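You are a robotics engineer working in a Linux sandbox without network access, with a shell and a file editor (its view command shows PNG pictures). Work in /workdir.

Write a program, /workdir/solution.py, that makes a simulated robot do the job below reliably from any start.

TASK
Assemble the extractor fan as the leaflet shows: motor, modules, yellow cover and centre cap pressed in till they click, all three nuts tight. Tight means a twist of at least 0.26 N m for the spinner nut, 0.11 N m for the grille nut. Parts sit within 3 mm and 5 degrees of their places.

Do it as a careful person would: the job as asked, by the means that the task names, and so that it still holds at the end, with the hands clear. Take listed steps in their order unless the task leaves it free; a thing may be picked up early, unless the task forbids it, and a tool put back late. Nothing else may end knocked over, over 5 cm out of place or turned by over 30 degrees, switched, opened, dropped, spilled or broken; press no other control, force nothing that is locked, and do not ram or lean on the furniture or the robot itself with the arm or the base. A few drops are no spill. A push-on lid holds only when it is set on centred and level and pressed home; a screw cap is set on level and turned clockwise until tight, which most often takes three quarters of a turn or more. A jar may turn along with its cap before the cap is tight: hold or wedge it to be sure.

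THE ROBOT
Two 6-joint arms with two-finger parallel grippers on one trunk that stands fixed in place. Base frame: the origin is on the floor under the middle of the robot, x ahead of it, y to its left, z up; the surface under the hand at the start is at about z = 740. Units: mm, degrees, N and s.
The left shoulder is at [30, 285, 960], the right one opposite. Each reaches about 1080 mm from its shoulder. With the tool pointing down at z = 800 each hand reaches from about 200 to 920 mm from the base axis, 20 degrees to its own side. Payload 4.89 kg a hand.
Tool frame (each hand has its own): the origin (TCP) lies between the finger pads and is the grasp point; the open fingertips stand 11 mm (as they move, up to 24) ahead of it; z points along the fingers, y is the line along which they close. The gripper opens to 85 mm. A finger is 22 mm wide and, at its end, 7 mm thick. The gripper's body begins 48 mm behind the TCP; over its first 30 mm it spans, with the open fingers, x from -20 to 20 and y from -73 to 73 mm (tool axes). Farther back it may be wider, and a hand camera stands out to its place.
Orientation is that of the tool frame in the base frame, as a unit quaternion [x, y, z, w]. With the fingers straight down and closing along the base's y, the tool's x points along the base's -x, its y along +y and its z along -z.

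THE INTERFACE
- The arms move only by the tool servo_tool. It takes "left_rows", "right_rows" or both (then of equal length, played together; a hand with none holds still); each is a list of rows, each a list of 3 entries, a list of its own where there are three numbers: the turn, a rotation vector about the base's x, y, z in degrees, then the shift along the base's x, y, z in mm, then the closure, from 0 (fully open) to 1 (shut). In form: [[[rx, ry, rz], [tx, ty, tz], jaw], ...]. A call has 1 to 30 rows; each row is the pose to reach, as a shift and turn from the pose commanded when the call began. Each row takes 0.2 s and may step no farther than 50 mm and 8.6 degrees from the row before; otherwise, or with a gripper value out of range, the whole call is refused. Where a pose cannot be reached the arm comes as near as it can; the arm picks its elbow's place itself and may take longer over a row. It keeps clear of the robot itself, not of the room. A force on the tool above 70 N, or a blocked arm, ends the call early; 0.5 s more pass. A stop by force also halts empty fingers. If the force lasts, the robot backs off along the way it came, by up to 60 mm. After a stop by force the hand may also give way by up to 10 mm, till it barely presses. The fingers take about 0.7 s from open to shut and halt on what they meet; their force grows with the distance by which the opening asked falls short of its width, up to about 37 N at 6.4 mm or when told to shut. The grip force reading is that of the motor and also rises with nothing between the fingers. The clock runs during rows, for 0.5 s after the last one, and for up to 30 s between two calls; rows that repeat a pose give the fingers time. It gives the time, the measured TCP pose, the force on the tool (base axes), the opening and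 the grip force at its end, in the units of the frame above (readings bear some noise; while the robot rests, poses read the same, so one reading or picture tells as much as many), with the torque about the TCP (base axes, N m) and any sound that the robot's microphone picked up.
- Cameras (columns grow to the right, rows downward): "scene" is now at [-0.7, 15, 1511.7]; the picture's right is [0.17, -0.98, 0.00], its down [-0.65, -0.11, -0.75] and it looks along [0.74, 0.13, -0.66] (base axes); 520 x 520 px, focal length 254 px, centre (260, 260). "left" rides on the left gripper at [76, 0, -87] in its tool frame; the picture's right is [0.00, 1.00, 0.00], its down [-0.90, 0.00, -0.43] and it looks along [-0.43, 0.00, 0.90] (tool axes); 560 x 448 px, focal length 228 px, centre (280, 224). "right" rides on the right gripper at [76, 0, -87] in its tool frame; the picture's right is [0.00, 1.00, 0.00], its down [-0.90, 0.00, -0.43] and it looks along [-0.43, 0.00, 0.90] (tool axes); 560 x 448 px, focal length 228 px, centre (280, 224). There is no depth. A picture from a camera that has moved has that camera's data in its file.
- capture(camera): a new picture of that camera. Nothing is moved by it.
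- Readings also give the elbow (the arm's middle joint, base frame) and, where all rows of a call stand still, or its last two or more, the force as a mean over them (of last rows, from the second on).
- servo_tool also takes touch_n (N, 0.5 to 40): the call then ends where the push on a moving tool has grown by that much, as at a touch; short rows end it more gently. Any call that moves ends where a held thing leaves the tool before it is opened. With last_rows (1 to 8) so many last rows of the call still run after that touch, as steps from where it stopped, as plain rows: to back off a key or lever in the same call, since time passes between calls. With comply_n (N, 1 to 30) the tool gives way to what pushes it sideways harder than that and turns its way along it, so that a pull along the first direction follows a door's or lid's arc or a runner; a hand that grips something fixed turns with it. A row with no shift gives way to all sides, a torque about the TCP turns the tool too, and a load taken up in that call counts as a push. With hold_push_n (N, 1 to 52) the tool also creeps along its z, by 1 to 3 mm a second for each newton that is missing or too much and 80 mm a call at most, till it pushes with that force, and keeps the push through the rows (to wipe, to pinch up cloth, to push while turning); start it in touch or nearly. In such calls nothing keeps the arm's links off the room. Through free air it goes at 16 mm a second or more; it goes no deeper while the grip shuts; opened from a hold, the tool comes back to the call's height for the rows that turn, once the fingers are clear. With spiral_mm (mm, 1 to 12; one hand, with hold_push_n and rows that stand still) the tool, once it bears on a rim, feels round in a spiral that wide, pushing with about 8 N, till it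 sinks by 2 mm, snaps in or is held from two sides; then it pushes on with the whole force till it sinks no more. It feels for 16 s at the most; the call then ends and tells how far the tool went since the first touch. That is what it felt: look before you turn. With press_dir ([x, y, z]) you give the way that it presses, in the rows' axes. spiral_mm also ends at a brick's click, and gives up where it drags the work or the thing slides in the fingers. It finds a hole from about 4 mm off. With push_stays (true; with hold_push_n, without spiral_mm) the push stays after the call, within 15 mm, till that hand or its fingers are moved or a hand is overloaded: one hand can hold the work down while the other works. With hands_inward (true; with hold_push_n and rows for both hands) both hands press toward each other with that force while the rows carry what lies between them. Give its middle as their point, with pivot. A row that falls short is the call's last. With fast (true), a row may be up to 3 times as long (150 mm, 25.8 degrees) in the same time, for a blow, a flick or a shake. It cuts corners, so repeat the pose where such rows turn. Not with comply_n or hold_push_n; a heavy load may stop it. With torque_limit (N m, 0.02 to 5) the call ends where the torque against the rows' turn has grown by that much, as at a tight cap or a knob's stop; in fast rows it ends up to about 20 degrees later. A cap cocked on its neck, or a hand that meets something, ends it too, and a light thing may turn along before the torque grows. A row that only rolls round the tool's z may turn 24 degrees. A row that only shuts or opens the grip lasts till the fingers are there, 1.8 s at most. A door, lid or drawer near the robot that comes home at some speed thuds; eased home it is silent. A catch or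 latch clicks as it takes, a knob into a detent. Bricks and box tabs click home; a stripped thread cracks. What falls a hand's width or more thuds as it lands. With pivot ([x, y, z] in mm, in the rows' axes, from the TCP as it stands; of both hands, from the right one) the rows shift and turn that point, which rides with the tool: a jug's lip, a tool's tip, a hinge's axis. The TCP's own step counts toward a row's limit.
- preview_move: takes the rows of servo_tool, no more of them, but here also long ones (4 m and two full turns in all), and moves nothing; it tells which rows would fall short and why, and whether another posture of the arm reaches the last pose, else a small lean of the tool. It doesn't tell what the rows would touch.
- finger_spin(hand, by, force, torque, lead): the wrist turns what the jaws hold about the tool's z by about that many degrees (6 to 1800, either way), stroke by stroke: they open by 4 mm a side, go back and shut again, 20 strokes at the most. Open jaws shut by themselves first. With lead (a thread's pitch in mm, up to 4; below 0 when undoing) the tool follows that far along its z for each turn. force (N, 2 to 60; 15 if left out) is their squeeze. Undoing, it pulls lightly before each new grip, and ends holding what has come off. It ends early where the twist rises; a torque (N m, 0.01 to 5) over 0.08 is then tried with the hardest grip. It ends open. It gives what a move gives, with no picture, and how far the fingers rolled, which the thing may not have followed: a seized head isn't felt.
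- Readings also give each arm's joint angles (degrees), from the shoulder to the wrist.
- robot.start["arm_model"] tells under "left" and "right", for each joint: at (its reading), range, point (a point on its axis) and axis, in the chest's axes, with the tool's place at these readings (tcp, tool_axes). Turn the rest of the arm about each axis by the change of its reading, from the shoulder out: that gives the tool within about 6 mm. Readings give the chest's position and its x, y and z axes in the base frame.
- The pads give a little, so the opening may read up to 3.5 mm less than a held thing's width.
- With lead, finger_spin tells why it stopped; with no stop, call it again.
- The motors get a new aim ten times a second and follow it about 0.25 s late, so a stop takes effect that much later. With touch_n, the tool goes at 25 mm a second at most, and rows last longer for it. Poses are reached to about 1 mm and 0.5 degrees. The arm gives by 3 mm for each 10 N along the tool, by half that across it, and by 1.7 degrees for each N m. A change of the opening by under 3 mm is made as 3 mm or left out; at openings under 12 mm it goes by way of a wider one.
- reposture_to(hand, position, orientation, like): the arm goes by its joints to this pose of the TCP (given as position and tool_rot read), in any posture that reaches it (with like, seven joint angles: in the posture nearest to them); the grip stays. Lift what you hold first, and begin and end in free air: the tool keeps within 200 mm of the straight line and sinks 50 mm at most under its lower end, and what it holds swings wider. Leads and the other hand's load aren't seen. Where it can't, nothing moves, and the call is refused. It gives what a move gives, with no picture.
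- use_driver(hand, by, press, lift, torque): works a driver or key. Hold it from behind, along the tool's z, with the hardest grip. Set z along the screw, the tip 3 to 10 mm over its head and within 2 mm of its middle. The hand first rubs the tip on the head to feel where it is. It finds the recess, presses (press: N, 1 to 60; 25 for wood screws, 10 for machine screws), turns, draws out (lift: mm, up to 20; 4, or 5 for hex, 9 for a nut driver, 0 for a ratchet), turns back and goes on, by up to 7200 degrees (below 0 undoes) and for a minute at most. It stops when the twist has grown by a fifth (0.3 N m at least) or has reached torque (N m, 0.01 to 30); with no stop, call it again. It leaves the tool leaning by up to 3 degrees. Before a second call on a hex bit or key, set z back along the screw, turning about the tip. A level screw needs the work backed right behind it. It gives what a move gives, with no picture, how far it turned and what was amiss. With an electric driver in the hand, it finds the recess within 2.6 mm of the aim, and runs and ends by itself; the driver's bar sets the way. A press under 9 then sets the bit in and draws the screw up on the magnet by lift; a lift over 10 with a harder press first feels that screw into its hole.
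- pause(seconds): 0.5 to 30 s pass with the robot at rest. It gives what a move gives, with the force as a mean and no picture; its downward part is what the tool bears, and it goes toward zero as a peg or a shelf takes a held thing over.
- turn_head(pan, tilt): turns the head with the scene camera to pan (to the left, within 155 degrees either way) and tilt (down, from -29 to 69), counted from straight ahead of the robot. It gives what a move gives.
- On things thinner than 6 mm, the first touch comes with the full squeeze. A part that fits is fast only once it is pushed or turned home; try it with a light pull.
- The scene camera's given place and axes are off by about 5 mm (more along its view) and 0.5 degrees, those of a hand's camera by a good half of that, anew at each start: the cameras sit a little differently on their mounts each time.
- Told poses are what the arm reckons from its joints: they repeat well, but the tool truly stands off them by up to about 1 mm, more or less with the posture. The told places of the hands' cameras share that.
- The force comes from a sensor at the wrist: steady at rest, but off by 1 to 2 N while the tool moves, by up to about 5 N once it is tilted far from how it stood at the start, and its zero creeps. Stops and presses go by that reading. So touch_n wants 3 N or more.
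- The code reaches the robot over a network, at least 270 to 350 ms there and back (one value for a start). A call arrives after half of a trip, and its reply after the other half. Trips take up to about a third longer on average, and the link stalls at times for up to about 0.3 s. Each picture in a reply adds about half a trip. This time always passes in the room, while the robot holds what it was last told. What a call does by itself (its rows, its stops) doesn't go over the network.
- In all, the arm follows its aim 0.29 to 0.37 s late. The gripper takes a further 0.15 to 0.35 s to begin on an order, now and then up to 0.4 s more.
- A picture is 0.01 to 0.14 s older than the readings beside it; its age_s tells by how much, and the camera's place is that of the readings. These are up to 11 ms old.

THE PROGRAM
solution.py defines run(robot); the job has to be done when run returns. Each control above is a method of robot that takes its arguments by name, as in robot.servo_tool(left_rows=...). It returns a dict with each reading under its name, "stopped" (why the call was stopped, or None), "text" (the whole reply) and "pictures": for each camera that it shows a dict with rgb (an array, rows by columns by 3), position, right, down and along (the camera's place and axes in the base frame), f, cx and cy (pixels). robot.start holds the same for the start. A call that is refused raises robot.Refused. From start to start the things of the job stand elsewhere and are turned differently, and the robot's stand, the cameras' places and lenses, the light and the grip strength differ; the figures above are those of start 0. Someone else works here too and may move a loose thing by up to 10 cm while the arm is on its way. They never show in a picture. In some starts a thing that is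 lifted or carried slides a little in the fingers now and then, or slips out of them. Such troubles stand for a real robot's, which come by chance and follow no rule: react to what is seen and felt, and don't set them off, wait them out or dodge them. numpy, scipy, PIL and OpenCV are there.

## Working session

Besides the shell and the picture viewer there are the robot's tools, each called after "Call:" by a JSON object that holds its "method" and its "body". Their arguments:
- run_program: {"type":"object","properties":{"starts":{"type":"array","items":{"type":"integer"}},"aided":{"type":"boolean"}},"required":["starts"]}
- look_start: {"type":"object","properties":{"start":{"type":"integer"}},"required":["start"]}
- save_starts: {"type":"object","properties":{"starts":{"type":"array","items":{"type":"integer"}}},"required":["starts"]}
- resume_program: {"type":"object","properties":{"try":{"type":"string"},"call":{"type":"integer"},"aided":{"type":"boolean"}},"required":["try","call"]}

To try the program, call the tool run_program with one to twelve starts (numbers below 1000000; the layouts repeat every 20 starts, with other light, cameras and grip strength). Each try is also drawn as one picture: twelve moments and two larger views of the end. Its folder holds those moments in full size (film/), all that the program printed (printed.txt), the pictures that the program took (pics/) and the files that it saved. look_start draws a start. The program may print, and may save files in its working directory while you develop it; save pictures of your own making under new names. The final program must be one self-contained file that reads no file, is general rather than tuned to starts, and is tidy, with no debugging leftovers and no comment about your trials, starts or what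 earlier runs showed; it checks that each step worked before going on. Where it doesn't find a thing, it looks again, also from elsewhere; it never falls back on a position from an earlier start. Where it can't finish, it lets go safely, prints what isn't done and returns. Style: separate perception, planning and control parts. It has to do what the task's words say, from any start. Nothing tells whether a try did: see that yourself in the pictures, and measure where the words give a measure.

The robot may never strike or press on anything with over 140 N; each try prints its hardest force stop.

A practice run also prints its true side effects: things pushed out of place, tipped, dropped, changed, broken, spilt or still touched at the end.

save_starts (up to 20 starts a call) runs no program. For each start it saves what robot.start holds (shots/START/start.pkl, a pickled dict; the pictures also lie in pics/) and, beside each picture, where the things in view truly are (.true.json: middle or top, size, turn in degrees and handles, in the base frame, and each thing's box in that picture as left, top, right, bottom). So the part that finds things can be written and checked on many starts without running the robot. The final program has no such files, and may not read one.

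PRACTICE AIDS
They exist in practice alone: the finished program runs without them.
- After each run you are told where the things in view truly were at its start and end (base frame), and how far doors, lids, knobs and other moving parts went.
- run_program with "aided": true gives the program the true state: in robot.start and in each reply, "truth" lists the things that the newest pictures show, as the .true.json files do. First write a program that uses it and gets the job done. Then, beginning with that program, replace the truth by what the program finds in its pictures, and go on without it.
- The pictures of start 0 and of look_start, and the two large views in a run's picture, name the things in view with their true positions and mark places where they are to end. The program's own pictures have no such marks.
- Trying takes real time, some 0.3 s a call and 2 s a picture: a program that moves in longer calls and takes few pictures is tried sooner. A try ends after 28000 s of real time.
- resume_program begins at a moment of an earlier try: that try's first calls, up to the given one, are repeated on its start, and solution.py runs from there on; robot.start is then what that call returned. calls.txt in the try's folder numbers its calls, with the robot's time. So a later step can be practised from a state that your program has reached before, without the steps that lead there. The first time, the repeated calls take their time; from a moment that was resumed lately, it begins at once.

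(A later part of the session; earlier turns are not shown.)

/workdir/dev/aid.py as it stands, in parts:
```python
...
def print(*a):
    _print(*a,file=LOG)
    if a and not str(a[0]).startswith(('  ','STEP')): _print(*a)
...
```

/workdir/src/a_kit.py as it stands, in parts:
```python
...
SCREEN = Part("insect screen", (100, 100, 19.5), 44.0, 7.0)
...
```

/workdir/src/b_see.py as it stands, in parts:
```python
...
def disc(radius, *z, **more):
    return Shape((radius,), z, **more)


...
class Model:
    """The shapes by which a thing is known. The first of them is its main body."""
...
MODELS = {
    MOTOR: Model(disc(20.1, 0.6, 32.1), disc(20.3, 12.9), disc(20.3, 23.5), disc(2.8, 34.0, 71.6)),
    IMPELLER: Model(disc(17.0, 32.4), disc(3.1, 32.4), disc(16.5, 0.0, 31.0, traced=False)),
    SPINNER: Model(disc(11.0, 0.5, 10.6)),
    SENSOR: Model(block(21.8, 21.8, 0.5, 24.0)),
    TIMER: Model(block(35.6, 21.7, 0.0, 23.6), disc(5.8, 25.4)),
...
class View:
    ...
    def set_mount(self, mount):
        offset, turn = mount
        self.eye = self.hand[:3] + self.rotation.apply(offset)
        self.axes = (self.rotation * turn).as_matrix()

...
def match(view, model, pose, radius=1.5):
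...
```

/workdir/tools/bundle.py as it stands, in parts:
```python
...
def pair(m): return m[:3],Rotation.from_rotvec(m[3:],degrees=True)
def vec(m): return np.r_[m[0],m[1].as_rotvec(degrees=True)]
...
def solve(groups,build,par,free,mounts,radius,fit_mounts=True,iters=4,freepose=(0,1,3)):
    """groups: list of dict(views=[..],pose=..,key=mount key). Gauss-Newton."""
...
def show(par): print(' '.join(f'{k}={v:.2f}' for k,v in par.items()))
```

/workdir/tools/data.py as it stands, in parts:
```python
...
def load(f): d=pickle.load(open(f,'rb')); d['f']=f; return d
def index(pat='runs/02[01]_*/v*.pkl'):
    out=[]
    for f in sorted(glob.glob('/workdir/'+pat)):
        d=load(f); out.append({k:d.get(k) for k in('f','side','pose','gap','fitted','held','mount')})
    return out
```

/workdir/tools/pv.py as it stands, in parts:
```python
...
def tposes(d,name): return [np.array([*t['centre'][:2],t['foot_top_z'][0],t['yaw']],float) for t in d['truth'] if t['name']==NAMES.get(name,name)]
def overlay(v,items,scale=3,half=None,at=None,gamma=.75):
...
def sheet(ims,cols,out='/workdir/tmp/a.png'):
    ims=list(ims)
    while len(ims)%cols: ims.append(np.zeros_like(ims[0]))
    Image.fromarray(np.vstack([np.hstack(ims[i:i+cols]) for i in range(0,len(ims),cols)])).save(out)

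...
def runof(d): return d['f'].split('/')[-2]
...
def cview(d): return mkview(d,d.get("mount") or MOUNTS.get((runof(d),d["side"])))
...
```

View /workdir/tmp/a.png

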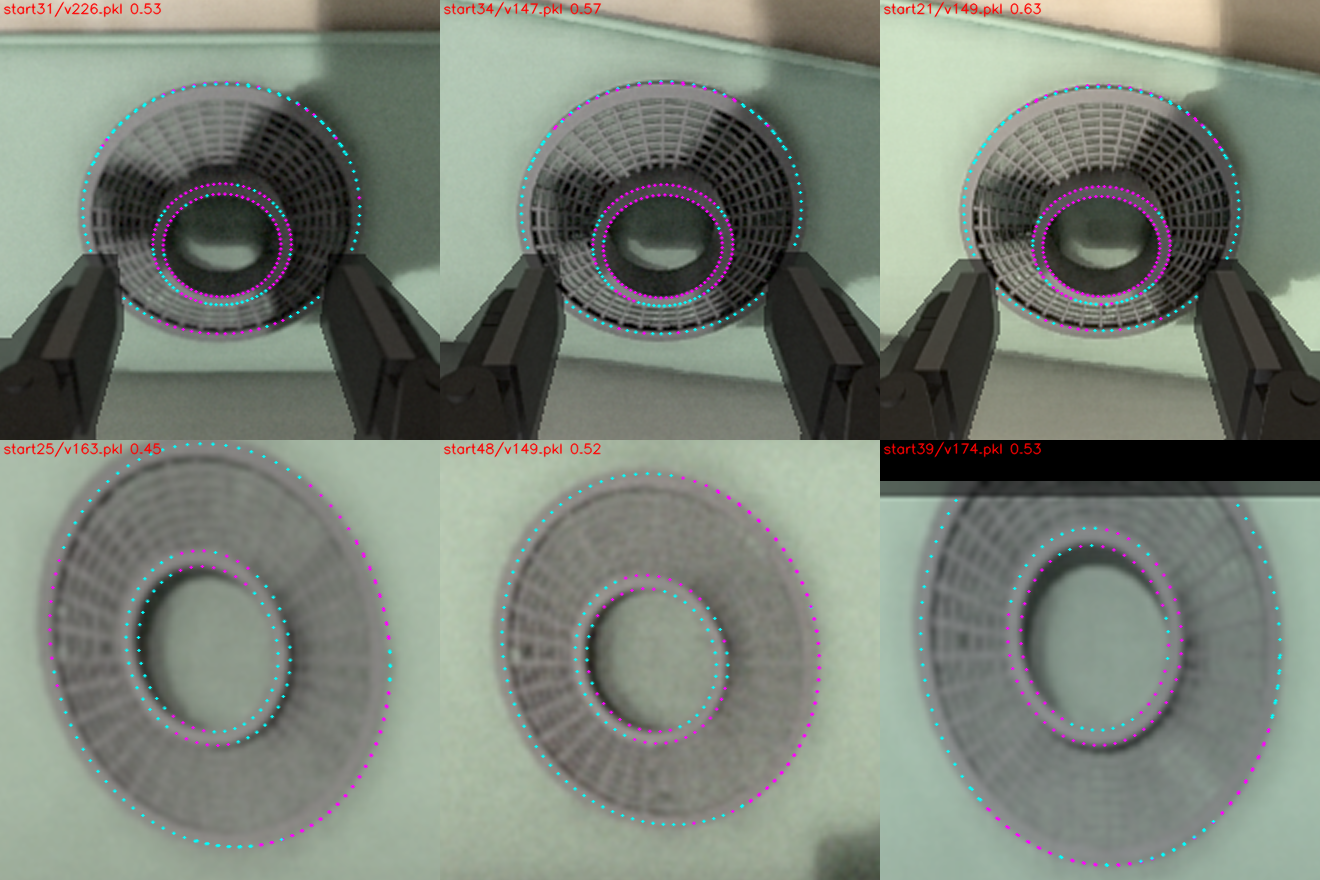

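```bash
cd /workdir && cat > tmp/t23.py <<'EOF'
from bundle import *
I=index('runs/022_*/v*.pkl'); D=[load(i['f']) for i in I if i['fitted'] in(7,) and i['mount']]
mounts={}; G={}
for d in D:
    mounts[runof(d),d['side']]=vec(d['mount'])
    for t in tposes(d,'insect screen'):
        v=cview(d); m=match(v,MODELS[SCREEN],t,2.5)
        if m and m.shown>.6 and m.score>.15: G.setdefault((runof(d),d['side'],*t[:3]),dict(views=[],pose=t,key=(runof(d),d['side'])))['views'].append(v)
groups=[g for g in G.values() if len(g['views'])>1]; print(len(groups))
par=dict(r=50,h=6,z=0,ri=45.5,hi=6,co=22.7,ci=19.3,ch=19.6)
build=lambda p:[disc(p['r'],p['z'],p['h']),disc(p['ri'],p['hi']),disc(p['co'],p['ch']),disc(p['ci'],p['ch'])]
solve(groups,build,par,[],mounts,3,False,2,(0,1))
for r in (3,2,2,1.5,1.5): e=solve(groups,build,par,list(par),mounts,r,False,2,(0,1)); show(par); print(e)
ims=[]
for g in groups[:3]:
  for v in g['views'][:2]:
    v.set_mount(pair(mounts[g['key']])); sc=2 if v.hand[2]<900 else 4
    ims.append(overlay(v,[(Model(*build(par)),g['pose'])],sc,200/sc,g['pose'],.6))
sheet(ims,3)
EOF
./py tmp/t23.py
```

```text
12
r=50.38 h=6.49 z=1.06 ri=45.87 hi=6.18 co=22.83 ci=19.33 ch=19.57
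{0: (0.4, 0.64), 1: (0.42, 0.67), 2: (0.39, 0.64), 3: (0.29, 0.75)}
r=50.43 h=6.56 z=0.80 ri=45.87 hi=6.18 co=22.85 ci=19.34 ch=19.62
{0: (0.28, 0.71), 2: (0.33, 0.69), 3: (0.25, 0.79)}
r=50.44 h=6.57 z=0.67 ri=45.87 hi=6.18 co=22.85 ci=19.35 ch=19.63
{0: (0.27, 0.73), 2: (0.33, 0.69), 3: (0.26, 0.79)}
r=50.44 h=6.58 z=0.58 ri=45.87 hi=6.18 co=22.85 ci=19.35 ch=19.63
{0: (0.26, 0.73), 2: (0.32, 0.7), 3: (0.26, 0.79)}
r=50.44 h=6.58 z=0.55 ri=45.87 hi=6.18 co=22.85 ci=19.35 ch=19.63
{0: (0.26, 0.73), 2: (0.33, 0.7), 3: (0.26, 0.79)}
```

View /workdir/tmp/a.png

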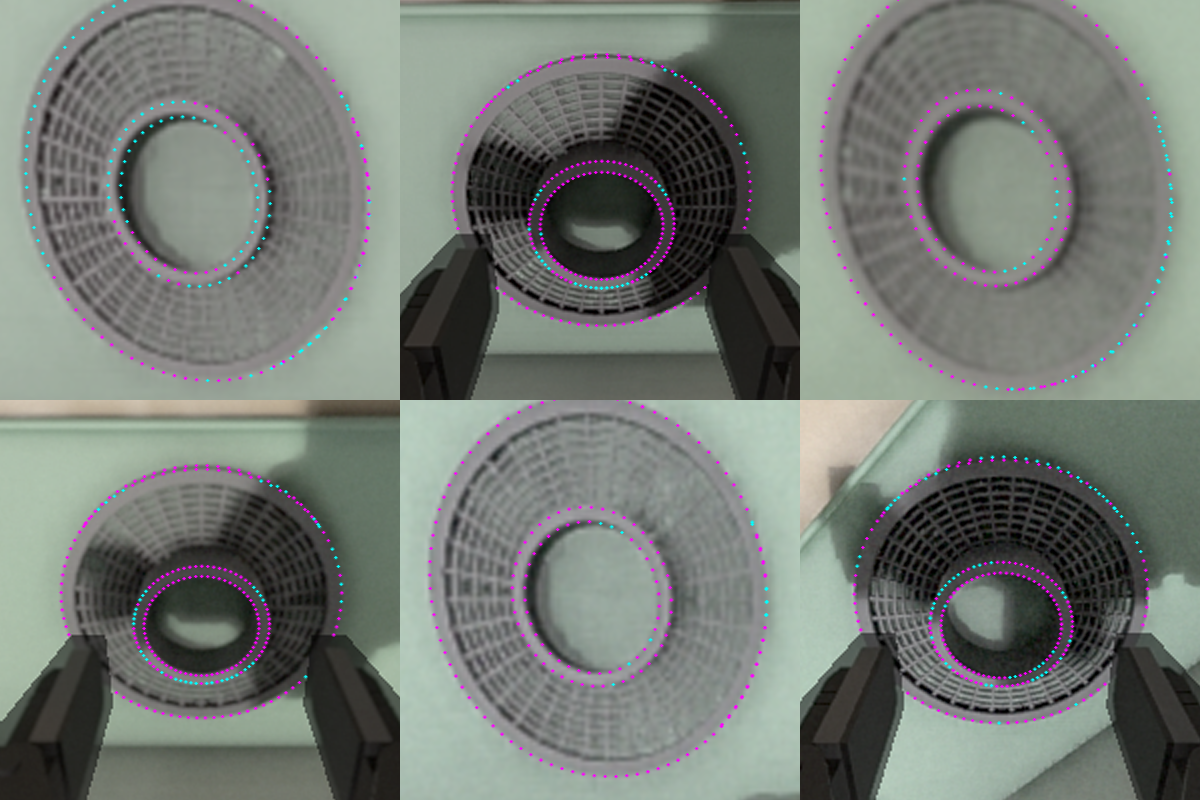

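```bash
cd /workdir && wc -l src/*.py dev/*.py && cat src/a_kit.py && cat tools/build.sh && cat tools/ed.py
```

```text
   94 src/a_kit.py
  529 src/b_see.py
  222 src/c_control.py
  432 src/d_plan.py
   75 dev/aid.py
   77 dev/base.py
   92 dev/ctl0.py
   36 dev/t1.py
   28 dev/t2.py
   18 dev/t3.py
   15 dev/t4.py
   14 dev/t5.py
   13 dev/t6.py
   23 dev/truth_eyes.py
 1668 total
"""Assembles the extractor fan in the order of its leaflet.

The file has four parts: the kit (sizes and steps), perception, control and planning.
Lengths are in mm and angles in degrees. The fingers always point straight down, so a pose is
(x, y, z, yaw); the z of a part is that of its underside.
"""
import copy
import math
from dataclasses import dataclass, replace

import cv2
import numpy as np
from scipy.spatial.transform import Rotation

# ======================================================================================
# The kit
# ======================================================================================

TABLE = 740.0
TRAY = TABLE + 4.0
STUD_TOP = TABLE + 124.0
PITCH = 0.8


@dataclass(frozen=True)
class Part:
    name: str
    size: tuple       # length, breadth and height
    width: float      # between the fingers
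    grip: float       # fingertips above its underside
    ways: int = 0     # ways round in which it fits; 0 if it is round
    sides: int = 0    # ways in which the fingers can take it; 0 if any


MOTOR = Part("motor", (40, 40, 76), 6.0, 36.0)
IMPELLER = Part("impeller", (86, 86, 32), 32.5, 18.0)
SPINNER = Part("spinner nut", (22, 22, 13), 21.6, 2.2)
SENSOR = Part("humidity sensor", (22, 22, 24), 22.0, 9.0, ways=4, sides=4)
TIMER = Part("timer", (36, 22, 24), 22.0, 9.0, ways=2, sides=2)
CAPACITOR = Part("capacitor", (22, 22, 32), 22.0, 13.0)
COVER = Part("terminal cover", (55, 21, 17), 21.0, 6.0, ways=2, sides=2)
SCREEN = Part("insect screen", (100, 100, 19.5), 44.0, 7.0)
GRILLE = Part("grille", (188, 188, 68), 42.0, 49.8, ways=2)
NUT = Part("grille nut", (23, 23, 13), 23.3, 2.2)
CAP = Part("centre cap", (42, 42, 12.3), 42.0, 2.0)


@dataclass(frozen=True)
class Step:
    part: Part
    place: tuple          # x and y in the housing's frame
    seat: float           # underside above the table when it is home
    entry: float          # underside above the table where it can first meet the housing
    proud: float = 0.0    # how far above its seat it rests before it is pressed or screwed
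    press: float = 0.0    # N
    clicks: bool = False
    twist: float = 0.0    # N m that count as tight


STEPS = (
    Step(MOTOR, (0.0, 0.0), 26.0, 80.0, proud=1.5, press=42.0, clicks=True),
    Step(IMPELLER, (0.0, 0.0), 60.0, 102.0),
    Step(SPINNER, (0.0, 0.0), 92.0, 102.0, proud=5.0, twist=0.26),
    Step(SENSOR, (62.0, -64.0), 66.0, 73.0, proud=1.0, press=28.0, clicks=True),
    Step(TIMER, (-58.0, -66.0), 66.0, 73.0, proud=1.0, press=28.0, clicks=True),
    Step(CAPACITOR, (62.0, 64.0), 66.0, 76.0, press=25.0),
    Step(COVER, (-45.0, 70.0), 66.0, 79.0, proud=1.2, press=36.0, clicks=True),
    Step(SCREEN, (0.0, 0.0), 86.0, 105.0),
    Step(GRILLE, (0.0, 0.0), 62.0, 124.0),
    Step(NUT, (73.0, 0.0), 111.0, 124.0, proud=5.0, twist=0.11),
    Step(NUT, (-73.0, 0.0), 111.0, 124.0, proud=5.0, twist=0.11),
    Step(CAP, (0.0, 0.0), 124.0, 130.0, proud=1.7, press=28.0, clicks=True),
)


def wrap(angle, period=360.0):
    return (angle + period / 2) % period - period / 2


def turned(vector, yaw):
    """The x and y of a vector, turned about the vertical."""
    c, s = math.cos(math.radians(yaw)), math.sin(math.radians(yaw))
    return np.array([c * vector[0] - s * vector[1], s * vector[0] + c * vector[1]])


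def apart(a, b):
    return math.hypot(a[0] - b[0], a[1] - b[1])


def tip_lead(opening):
    """How far the fingertips stand ahead of the TCP: they swing on an arc as they close."""
    return math.sqrt(57.3 ** 2 - (opening / 2 - 5.2) ** 2) - 32.5


#!/bin/bash
cd /workdir
case "$1" in
 truth) cat src/a_kit.py dev/truth_eyes.py src/c_control.py src/d_plan.py dev/aid.py;;
 log) cat src/a_kit.py src/b_see.py src/c_control.py src/d_plan.py dev/aid.py;;
 *) cat src/a_kit.py src/b_see.py src/c_control.py src/d_plan.py;;
esac > solution.py
python3 -c "import ast;ast.parse(open('solution.py').read())" && python3 -m pyflakes solution.py 2>/dev/null; wc -l solution.py
def sub(path,pairs):
    s=open(path).read()
    for a,b in pairs:
        assert s.count(a)==1,(path,a,s.count(a))
        s=s.replace(a,b)
    open(path,'w').write(s)
def between(path,a,b,new):
    s=open(path).read(); i=s.index(a); j=s.index(b,i) if b else len(s); open(path,'w').write(s[:i]+new+s[j:])
A,B,C,P='src/a_kit.py','src/b_see.py','src/c_control.py','src/d_plan.py'
```

```bash
cd /workdir && cat src/b_see.py
```

```text
# ======================================================================================
# Perception
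# ======================================================================================


@dataclass(frozen=True)
class Shape:
    """An upright box or cylinder of a model. Without height it is a mere outline."""
    half: tuple           # the radius, or half the length and half the breadth
    z: tuple              # bottom and top, or the height of an outline
    at: tuple = (0.0, 0.0)
    traced: bool = True   # whether its edges are looked for; it hides others in any case

    def outline(self, spacing):
        """Points all round it in the plane, with the way that the edge runs at each."""
        if len(self.half) == 1:
            count = int(np.clip(2 * math.pi * self.half[0] / spacing, 4, 90))
            angles = np.arange(count) * 2 * math.pi / count
            out = np.c_[np.cos(angles), np.sin(angles)]
            return self.at + out * self.half[0], out[:, ::-1] * (-1, 1)
        points, runs = [], []
        for axis in (0, 1):
            count = int(np.clip(2 * self.half[axis] / spacing - 1, 2, 30))
            along = (np.arange(count) + 1.0) / (count + 1) * 2 - 1
            for side in (-1.0, 1.0):
                points.append(np.roll(np.c_[along, np.full(count, side)], axis, 1) * self.half)
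                runs.append(np.tile(np.eye(2)[axis], (count, 1)))
        return self.at + np.vstack(points), np.vstack(runs)

    def edges(self, eye, spacing):
        """Points on its rims and on its upright edges as seen from the eye."""
        flat, runs = self.outline(spacing)
        points = [np.c_[flat, np.full(len(flat), z)] for z in self.z]
        runs = [np.c_[runs, np.zeros(len(flat))]] * len(self.z)
        away = eye[:2] - self.at
        if len(self.z) == 1 or np.hypot(*away) <= self.half[0]:
            posts = []
        elif len(self.half) == 1:
            spread = math.degrees(math.acos(self.half[0] / np.hypot(*away)))
            posts = [turned(away, side * spread) * self.half[0] / np.hypot(*away) for side in (-1, 1)]
        else:
            posts = [np.multiply(self.half, (x, y)) for x in (-1, 1) for y in (-1, 1)]
        for post in posts:
            slant = np.hypot(*(away - post)) / np.linalg.norm([*(away - post), eye[2] - self.z[1]])
            count = int(min((self.z[1] - self.z[0]) * slant / spacing, 12))
            heights = np.linspace(*self.z, count + 2)[1:-1]
            points.append(np.c_[np.tile(self.at + post, (count, 1)), heights])
            runs.append(np.tile([0.0, 0.0, 1.0], (count, 1)))
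        return np.vstack(points), np.vstack(runs)

    def hides(self, points, eye):
        if len(self.z) == 1:
            return np.zeros(len(points), bool)
        start = points - (*self.at, sum(self.z) / 2)
        ray = eye - points + 1e-9
        half = np.array([self.half[0], self.half[-1], (self.z[1] - self.z[0]) / 2]) - 0.2
        near, far = np.sort([(-half - start) / ray, (half - start) / ray], axis=0)
        near, far = near.max(1), far.min(1)
        if len(self.half) == 1:
            length = (ray[:, :2] ** 2).sum(1)
            middle = -(start[:, :2] * ray[:, :2]).sum(1) / length
            room = middle ** 2 - ((start[:, :2] ** 2).sum(1) - half[0] ** 2) / length
            chord = np.sqrt(np.maximum(room, 0.0))
            near, far = np.maximum(near, middle - chord), np.minimum(far, middle + chord)
        return (near < far) & (far > 0.0)

    def corners(self):
        flat = self.outline(0.4 * self.half[0])[0] if len(self.half) == 1 else \
            self.at + np.multiply(self.half, [(-1, -1), (-1, 1), (1, 1), (1, -1)])
        return np.vstack([np.c_[flat, np.full(len(flat), z)] for z in self.z])


def disc(radius, *z, **more):
    return Shape((radius,), z, **more)


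def block(length, breadth, *z, **more):
    return Shape((length / 2, breadth / 2), z, **more)


def placed(points, pose):
    """Points of a model, in the base frame when the model stands at the pose."""
    return np.c_[turned(points.T, pose[3]).T, points[:, 2]] + pose[:3]


class Model:
    """The shapes by which a thing is known. The first of them is its main body."""

    def __init__(self, *shapes):
        self.shapes = shapes
        self.radius = max(np.hypot(*shape.corners()[:, :2].T).max() for shape in shapes)

    def edges(self, eye, spacing):
        points, runs = map(np.vstack, zip(*(shape.edges(eye, spacing)
                                            for shape in self.shapes if shape.traced)))
        seen = ~np.any([shape.hides(points, eye) for shape in self.shapes], axis=0)
        return points[seen], runs[seen]

    def hulls(self):
        return [shape.corners() for shape in self.shapes]

    def plan(self, spacing):
        """The level edges that show from above, grouped by their height."""
        points, runs = self.edges(np.array([0.0, 0.0, 300.0]), spacing)
        level = np.abs(runs[:, 2]) < 0.5
        points, runs = points[level], runs[level]
        storeys = np.round((points[:, 2].max() - points[:, 2]) / 5.0)
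        return [(points[storeys == k], runs[storeys == k]) for k in np.unique(storeys)
                if np.mean(storeys == k) > 0.04]


MODELS = {
    MOTOR: Model(disc(20.1, 0.6, 32.1), disc(20.3, 12.9), disc(20.3, 23.5), disc(2.8, 34.0, 71.6)),
    IMPELLER: Model(disc(17.0, 32.4), disc(3.1, 32.4), disc(16.5, 0.0, 31.0, traced=False)),
    SPINNER: Model(disc(11.0, 0.5, 10.6)),
    SENSOR: Model(block(21.8, 21.8, 0.5, 24.0)),
    TIMER: Model(block(35.6, 21.7, 0.0, 23.6), disc(5.8, 25.4)),
    CAPACITOR: Model(disc(10.9, 1.0, 31.3), disc(8.6, 32.4)),
    COVER: Model(block(54.8, 20.9, 0.3, 17.1)),
    SCREEN: Model(disc(49.8, 0.0, 2.5), disc(22.7, 19.6), disc(19.3, 19.6)),
    GRILLE: Model(block(187.7, 187.7, 0.0, 49.0), disc(57.3, 49.0), disc(17.2, 68.0),
                  disc(3.0, 49.0, at=(73.0, 0.0)), disc(3.0, 49.0, at=(-73.0, 0.0))),
    NUT: Model(disc(12.0, 3.7, 13.4), disc(2.9, 13.4)),
    CAP: Model(disc(20.8, 0.3, 10.3)),
}

HOUSING = (
    block(180.4, 180.4, 71.2), block(174.4, 174.4, 71.2), block(220.0, 200.0, 62.0),
    disc(54.6, 91.3), disc(51.0, 91.3), disc(46.8, 86.2),
    block(27.3, 27.3, 64.0, 73.3, at=(62.0, -64.0)),
    block(41.3, 27.3, 64.0, 73.3, at=(-58.0, -66.0)),
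    block(46.3, 12.5, 64.0, 78.4, at=(-45.0, 70.0)),
    disc(14.2, 64.0, 77.0, at=(62.0, 64.0)), disc(11.3, 77.0, at=(62.0, 64.0)),
    disc(6.7, 64.0, 108.6, at=(73.0, 0.0)), disc(6.7, 64.0, 108.6, at=(-73.0, 0.0)),
)


def gripper_hulls(opening):
    """What the gripper takes up, in the tool's frame."""
    inner, tip = opening / 2, tip_lead(opening)
    hulls = [[(x, y, -46.0) for x in (-40, 20) for y in (-75, 75)]]
    for side in (-1, 1):
        hulls.append([(x, side * (inner + y), tip - z) for x in (-11, 11)
                      for y, z in ((0, 0), (7, 0), (0, 38), (14, 38))])
        hulls.append([(x, side * y, z) for x in (-40, 13) for y in (inner, 150)
                      for z in (tip - 36, -55)])
    return [np.array(hull, float) for hull in hulls]


class View:
    """A picture from a hand, with the camera's place and the pixels that nothing covers."""

    def __init__(self, side, picture, hand, rotation, opening, mount):
        self.side, self.hand, self.rotation = side, hand.copy(), rotation
        self.rgb = cv2.GaussianBlur(picture["rgb"].astype(np.float32), (0, 0), 0.6)
        self.focal, self.centre = picture["f"], np.array([picture["cx"], picture["cy"]]) - 0.5
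        self.set_mount(mount)
        self.clear = np.pad(np.ones(np.subtract(self.rgb.shape[:2], 8), np.uint8), 4)
        self.clear = self.without(hand[:3] + rotation.apply(hull) for hull in gripper_hulls(opening)).clear

    def set_mount(self, mount):
        offset, turn = mount
        self.eye = self.hand[:3] + self.rotation.apply(offset)
        self.axes = (self.rotation * turn).as_matrix()

    def project(self, points):
        local = (points - self.eye) @ self.axes
        return local[:, :2] / np.maximum(local[:, 2:], 5.0) * self.focal + self.centre

    def grain(self, point):
        """How many mm a pixel covers there."""
        return max((point[:3] - self.eye) @ self.axes[:, 2], 60.0) / self.focal

    def silhouette(self, hulls, margin=0):
        mask = np.zeros_like(self.clear)
        for hull in hulls:
            corners = cv2.convexHull(np.round(16 * self.project(hull)).astype(np.int32))
            cv2.fillConvexPoly(mask, corners, 1, shift=4)
        kernel = np.ones((2 * abs(margin) + 1,) * 2, np.uint8)
        return cv2.dilate(mask, kernel) if margin >= 0 else cv2.erode(mask, kernel)

    def without(self, hulls, margin=2):
        """The same view with these bodies left out of account."""
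        view = copy.copy(self)
        view.clear = self.clear & (1 - self.silhouette(hulls, margin))
        return view

    def shows(self, pixels):
        columns, rows = np.clip(np.round(pixels), 0, np.subtract(self.clear.shape[::-1], 1)).astype(int).T
        return self.clear[rows, columns] > 0

    def sample(self, pixels, image=None):
        image = self.rgb if image is None else image
        return cv2.remap(image, pixels.astype(np.float32), None, cv2.INTER_LINEAR)

    def nearest_edges(self, pixels, normals, radius):
        """For each pixel the offset along its normal to the best edge near by, and its strength."""
        steps = np.arange(-radius - 1.0, radius + 1.1, 0.5)
        line = pixels[:, None] + normals[:, None] * steps[:, None]
        run = normals[:, None, ::-1] * (-1, 1)
        left, middle, right = (self.sample(line + k * run) for k in (-1, 0, 1))
        profile = (left + middle + right) / 3
        across = np.linalg.norm(profile[:, 2:] - profile[:, :-2], axis=2)
        along = np.linalg.norm(right - left, axis=2)[:, 2:-2] / 2
        before, peak, after = across[:, :-2], across[:, 1:-1], across[:, 2:]
        contrast = np.maximum(peak - along, 0.0) / (profile[:, 2:-2].mean(2) + 25.0)
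        strength = contrast ** 2 / (contrast ** 2 + 0.05 ** 2) * ((peak >= before) & (peak > after))
        offsets = steps[2:-2] + 0.25 * (before - after) / np.minimum(before - 2 * peak + after, -1e-6)
        merit = strength * np.sqrt(contrast) * np.exp(-0.5 * (steps[2:-2] / (0.7 * radius)) ** 2)
        best = np.arange(len(pixels)), merit.argmax(1)
        return np.clip(offsets[best], -radius, radius), strength[best]

    def edge_field(self, middle, z, count, step):
        """A map of the level plane at z: how distinctly, and at what doubled angle, edges run."""
        grid = np.arange(-count, count + 1) * step
        x, y = np.meshgrid(middle[0] + grid, middle[1] + grid)
        pixels = self.project(np.c_[x.ravel(), y.ravel(), np.full(x.size, z)]).reshape(*x.shape, 2)
        flat = np.log(self.sample(pixels) + 25.0)
        dx, dy = (cv2.Sobel(flat, -1, *order, scale=1 / 8) for order in ((1, 0), (0, 1)))
        weight = self.sample(pixels, self.clear) / ((dx * dx + dy * dy).sum(2) + 0.06 ** 2)
        return (dy * dy - dx * dx).sum(2) * weight, (-2 * dx * dy).sum(2) * weight


@dataclass
class Match:
    """The edge points of a model that a view shows, and where the picture has them."""
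    points: np.ndarray
    targets: np.ndarray
    normals: np.ndarray
    strengths: np.ndarray
    merits: np.ndarray    # from 0 to 1: how distinct each edge is, and how near its place
    shown: float          # the share of the edges that is in sight

    @property
    def score(self):
        return self.merits.mean()

    @property
    def weakest(self):
        """The score in the direction that the picture bears out least."""
        expected = self.normals.T @ self.normals + 1e-6 * np.eye(2)
        found = self.normals.T * self.merits @ self.normals
        return np.linalg.eigvals(np.linalg.solve(expected, found)).real.min()

    def errors(self, view, pose):
        off = view.project(placed(self.points, pose)) - self.targets
        return (off * self.normals).sum(1) * self.strengths


def match(view, model, pose, radius=1.5):
    eye = np.array([*turned(view.eye[:2] - pose[:2], -pose[3]), view.eye[2] - pose[2]])
    points, runs = model.edges(eye, 2.5 * view.grain(pose))
    pixels = view.project(placed(points, pose))
    runs = view.project(placed(points + 0.1 * runs, pose)) - pixels
    normals = runs[:, ::-1] * (-1, 1) / (np.linalg.norm(runs, axis=1, keepdims=True) + 1e-9)
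    shown = view.shows(pixels)
    if shown.sum() < 6:
        return None
    points, pixels, normals = points[shown], pixels[shown], normals[shown]
    offsets, strengths = view.nearest_edges(pixels, normals, radius)
    merits = strengths * np.exp(-0.5 * (offsets / 0.7) ** 2)
    return Match(points, pixels + normals * offsets[:, None], normals, strengths, merits, shown.mean())


def shifted(pose, change, yaw):
    return pose + np.array([*turned(change, yaw), *change[2:]])


def settle(errors, start, pull):
    """The values that make the errors least, outliers aside, with some pull towards zero."""
    at, step, ways = errors(start), np.zeros(len(start)), np.eye(len(start))
    slopes = np.transpose([(errors(start + 1e-3 * way) - at) / 1e-3 for way in ways])
    for width in (1.0, 0.7, 0.5, 0.35, 0.35, 0.35):
        weighted = slopes.T / (1.0 + ((at + slopes @ step) / width) ** 2)
        step = -np.linalg.solve(weighted @ slopes + pull * ways, weighted @ at + pull * start)
    return start + step


def fit(view, model, pose, slack=(20.0, 20.0, 0.0, 20.0), radii=(3.0, 2.0, 1.5)):
    """Moves the model onto the picture's edges. Returns its pose and how well it matches.

    The slack says how far it is expected to be off: along and across the hand, up, and in yaw.
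    """
    change = np.zeros(4)

    def pose_for(change):
        return shifted(pose, change * slack, view.hand[3])

    for radius in radii:
        found = match(view, model, pose_for(change), radius)
        if found is None:
            return pose, None
        change = settle(lambda values: found.errors(view, pose_for(values)), change, 0.09)
    return pose_for(change), match(view, model, pose_for(change))


def scan(view, model, pose, reach, yaws, keep=1, coarse=1):
    """The poses within reach of this one at which the model's plan lies best on the edges."""
    step = view.grain(pose + (0, 0, model.shapes[0].z[-1], 0))
    inner, rim = (math.ceil(size / step / coarse) for size in (reach, model.radius + 1.0))
    votes = np.zeros((len(yaws), 2 * inner + 1, 2 * inner + 1), np.float32)
    for points, runs in model.plan(2.5 * step * coarse):
        field = view.edge_field(pose, pose[2] + points[:, 2].mean(), (inner + rim) * coarse, step)
        cosine, sine = (cv2.blur(part, (coarse, coarse))[::coarse, ::coarse] for part in field)
        cosine, sine = cosine.astype(np.float32), sine.astype(np.float32)
        for vote, yaw in zip(votes, yaws):
            corners = np.round(turned(points.T, yaw).T / step / coarse).astype(int) + rim
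            angles = 2 * (np.arctan2(runs[:, 1], runs[:, 0]) + math.radians(yaw))
            for (x, y), angle in zip(corners, angles):
                window = np.s_[y:y + 2 * inner + 1, x:x + 2 * inner + 1]
                vote += math.cos(angle) * cosine[window] + math.sin(angle) * sine[window]
    best, poses = votes.max(0), []
    for _ in range(keep):
        y, x = np.unravel_index(best.argmax(), best.shape)
        poses.append(np.array([*(pose[:2] + (np.array([x, y]) - inner) * step * coarse), pose[2],
                               yaws[votes[:, y, x].argmax()]]))
        cv2.circle(best, (int(x), int(y)), math.ceil(10.0 / step / coarse), -1e9, -1)
    return poses


def calibrate(views, model, pose, mount):
    """Finds the camera's mount and the model's pose together, from views all round it.

    Such views don't tell the camera's roll about the hand's axis, so that stays as it is.
    """
    def own_match(view):
        starts = [scan(view, model, pose + (0, 0, up, 0), 10.0, pose[3] + np.arange(-3.0, 3.1))[0]
                  for up in np.arange(-7.5, 7.6, 2.5)]
        found = [fit(view, model, start, (20.0, 20.0, 3.0, 20.0))[1] for start in starts]
        return max(filter(None, found), key=lambda one: one.score, default=None)

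    def adopt(change):
        tilt = Rotation.from_rotvec([*change[3:5], 0.0], degrees=True)
        changed = mount[0] + change[:3], tilt * mount[1]
        for view in views:
            view.set_mount(changed)
        return changed, pose + np.insert(change[5:], 2, 0.0)

    def errors(change):
        moved = adopt(change)[1]
        return np.concatenate([one.errors(view, moved) for view, one in zip(views, matches)])

    change, matches = np.zeros(8), [own_match(view) for view in views]
    for radius in (2.0, 1.5, 1.5, 1.5):
        if not all(matches):
            break
        change = settle(errors, settle(errors, change, 1e-3), 1e-3)
        moved = adopt(change)[1]
        matches = [match(view, model, moved, radius) for view in views]
    return *adopt(change), min(one.score if one else 0.0 for one in matches)


def fan_model(fitted):
    """The housing with the parts that are in it."""
    shapes = [] if GRILLE in [step.part for step in fitted] else list(HOUSING)
    for step in fitted:
        shapes += [replace(shape, at=tuple(np.add(shape.at, step.place)),
                           z=tuple(z + step.seat for z in shape.z),
                           traced=shape.traced and step.part is GRILLE)
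                   for shape in MODELS[step.part].shapes]
    return Model(*sorted(shapes, key=lambda shape: not shape.traced))


def bulk(part, pose):
    """The corners of the room that a part takes up."""
    length, breadth, height = part.size
    shape = block(length, breadth, 0.0, height) if part.ways else disc(length / 2, 0.0, height)
    return placed(shape.corners(), pose)


# Colours, as ranges of log(red / green) and of log(blue / green). Glare pales them all.
VIVID = {SPINNER: ((0.45, 3.0), (-0.5, 0.5)), SENSOR: ((-3.0, -0.28), (0.3, 3.0)),
         TIMER: ((-3.0, -0.28), (-3.0, -0.22)), COVER: ((-0.1, 0.45), (-3.0, -0.4))}
FLOORS = {TRAY: ((-0.4, -0.02), (-0.3, 0.3)), TABLE: ((0.02, 0.3), (-0.4, -0.11))}
LEAST_SCORE = 0.42


def share(view, mask, colour):
    """The share of the pixels under the mask that have this colour."""
    pixels = np.log(view.rgb[(mask & view.clear) > 0] + 12.0)
    tints = pixels[:, [0, 2]] - pixels[:, [1]]
    low, high = np.transpose(colour)
    return np.all((low < tints) & (tints < high), axis=1).sum() / max(len(tints), 20)


def floor_shares(view, body):
    """How much of a tray and of the table shows all round the body."""
    ring = view.silhouette([body], 9) - view.silhouette([body], 3)
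    return {z: share(view, ring, colour) for z, colour in FLOORS.items()}


def colour_merit(view, part, pose):
    """From -1, where the spot has another part's colour, to 1, where it has this part's."""
    mask = view.silhouette([placed(hull, pose) for hull in MODELS[part].hulls()], -1)
    shares = {other: share(view, mask, colour) for other, colour in VIVID.items()}
    own = shares.pop(part, 0.0)
    return float(np.clip(4.0 * (own - max(shares.values())), -1.0, 1.0))


@dataclass(eq=False)
class Sighting:
    part: Part
    pose: np.ndarray
    score: float


def examine(view, part, pose):
    """The part as it stands near this pose on a tray or on the table, or None."""
    model, floors = MODELS[part], floor_shares(view, bulk(part, pose))
    rough = match(view, model, pose, 3.0)
    if sum(floors.values()) < 0.5 or rough is None or rough.strengths.mean() < 0.35:
        return None
    sight = pose[:3] + (0.0, 0.0, model.shapes[0].z[-1]) - view.eye
    nudge = 3.0 * view.grain(pose) * np.array([*sight[:2], 0.0, 0.0]) / (np.hypot(*sight[:2]) + 1e-6)
    fits = [fit(view, model, pose + (*(sight * (z - pose[2]) / sight[2]), 0.0) + k * nudge)
            for z in floors if floors[z] > 0.25 or part is GRILLE for k in (-1, 0, 1)]
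    fits = [(pose, found) for pose, found in fits if found and found.shown > 0.55]
    if not fits:
        return None
    pose, found = max(fits, key=lambda one: one[1].score + 0.1 * floors[one[0][2]])
    colour = colour_merit(view, part, pose)
    score = found.score + (0.15 * (colour - 1.0) if part in VIVID else 0.0)
    if colour < -0.4 or score < LEAST_SCORE or found.weakest < 0.2:
        return None
    return Sighting(part, pose, score)


def sightings_of(view, part, middle, reach, keep):
    """Where within reach of the middle the part seems to stand, the likeliest place first."""
    model, large = MODELS[part], MODELS[part].radius > 40.0
    yaws = np.arange(0.0, 360.0 / part.ways, 3.0 if large else 7.5) if part.ways else [0.0]
    poses = scan(view, model, np.array([*middle[:2], TRAY, 0.0]), reach, yaws, keep, 1 + large)
    sightings = filter(None, (examine(view, part, pose) for pose in poses))
    return sorted(sightings, key=lambda sighting: -sighting.score)


def outdone(sighting, others):
    """Whether one of the others tells better what stands at that spot."""
    radius = MODELS[sighting.part].radius
    return any(other.score > sighting.score + (0.0 if other.part is sighting.part else 0.14)
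               and MODELS[other.part].radius > 0.8 * radius
               and apart(other.pose, sighting.pose) < max(other.part.size[:2]) / 2 + 5.0
               for other in others)


def beside_fan(view, housing):
    """The view without the housing and all that may be fitted to it."""
    bodies = block(224.0, 204.0, 0.0, 75.0), block(190.0, 190.0, 60.0, 134.0)
    return view.without(placed(body.corners(), housing) for body in bodies)


class Eyes:
    """Finds the housing and the parts in the pictures of the hands' cameras."""

    def __init__(self):
        self.mounts = {}

    def view(self, side, picture, hand, rotation, opening):
        if side not in self.mounts:
            axes = np.transpose([picture["right"], picture["down"], picture["along"]])
            self.mounts[side] = (rotation.inv().apply(picture["position"] - hand[:3]),
                                 rotation.inv() * Rotation.from_matrix(axes))
        return View(side, picture, hand, rotation, opening, self.mounts[side])

    def calibrate(self, views, housing, fitted):
        """Learns how the camera sits. Returns the housing's pose, or None if the views disagree."""
        side = views[0].side
        mount, pose, score = calibrate(views, fan_model(fitted), housing, self.mounts[side])
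        if score < 0.48:
            return None
        self.mounts[side] = mount
        return pose

    def housing(self, view, fitted, guess=None, sure=True):
        """The housing's pose, or None. Unless the camera is known for sure, its height may be off."""
        model = fan_model(fitted)
        slack = (20.0, 20.0, 0.0 if sure else 4.0, 20.0)
        if guess is None:
            middle = np.array([*view.hand[:2], TABLE, 0.0])
            searches = [(middle, 250.0, np.arange(-180.0, 180.0, 3.0), 3)]
        else:
            searches = [(guess, 8.0, guess[3] + np.arange(-6.0, 6.1, 2.0), 1),
                        (guess, 120.0, guess[3] + np.arange(-39.0, 40.0, 3.0), 3)]
        for middle, reach, yaws, coarse in searches:
            pose = scan(view, model, middle, reach, yaws, coarse=coarse)[0]
            starts = [scan(view, model, pose + (0.0, 0.0, 0.0, turn), 8.0,
                           pose[3] + turn + np.arange(-3.0, 3.1))[0]
                      for turn in ((0.0, 90.0, 180.0, 270.0) if guess is None else (0.0,))]
            pose, found = max((fit(view, model, start, slack) for start in starts),
                              key=lambda result: result[1].score if result[1] else 0.0)
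            if found and found.score > 0.45 and found.shown > 0.3:
                return np.array([*pose[:2], TABLE, pose[3]])
        return None

    def survey(self, view, parts, housing):
        """All that may be one of the parts. The table behind the housing is the leaflet's place."""
        view = beside_fan(view, housing)
        middle = view.hand[:2] + turned((-20.0, 0.0), view.hand[3])
        found = [sighting for part in parts for sighting in sightings_of(view, part, middle, 230.0, 5)
                 if sighting.pose[2] == TRAY or sighting.pose[0] < housing[0] + 200.0]
        return [sighting for sighting in found if not outdone(sighting, found)]

    def part(self, view, part, near, rivals, housing):
        """The part as a close look shows it, where no other part fits the picture better."""
        view = beside_fan(view, housing)
        found = sightings_of(view, part, near, 120.0, 4)
        for sighting in sorted(found, key=lambda one: apart(one.pose, near) / 1000.0 - one.score):
            if not outdone(sighting, [other for rival in rivals if rival is not part
                                      for other in sightings_of(view, rival, sighting.pose, 8.0, 1)]):
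                return sighting
        return None

    def hold(self, view, part, hold, axis=2):
        """The hold as the picture shows it, where the part may be off along one axis, or None."""
        model, hand, way = MODELS[part], view.hand, np.eye(4)[axis]
        slack = 5.0 * way + (0.0, 0.0, 0.0, 3.0 * bool(part.ways))
        fits = [fit(view, model, shifted(hand, hold + off * way, hand[3]), slack, (2.0, 1.5))
                for off in np.arange(-12.0, 12.1, 1.5)]
        pose, found = max(fits, key=lambda result: result[1].score if result[1] else 0.0)
        if found is None or found.score < 0.3:
            return None
        return np.array([*turned(pose - hand, -hand[3]), *(pose - hand)[2:]])

    def bare(self, view, spot, radius):
        """Whether the view shows nothing but the table there."""
        mask = view.silhouette([placed(disc(radius, 0.0).corners(), np.array([*spot, TABLE, 0.0]))])
        return (mask & view.clear).sum() > 0.7 * mask.sum() and share(view, mask, FLOORS[TABLE]) > 0.9
```

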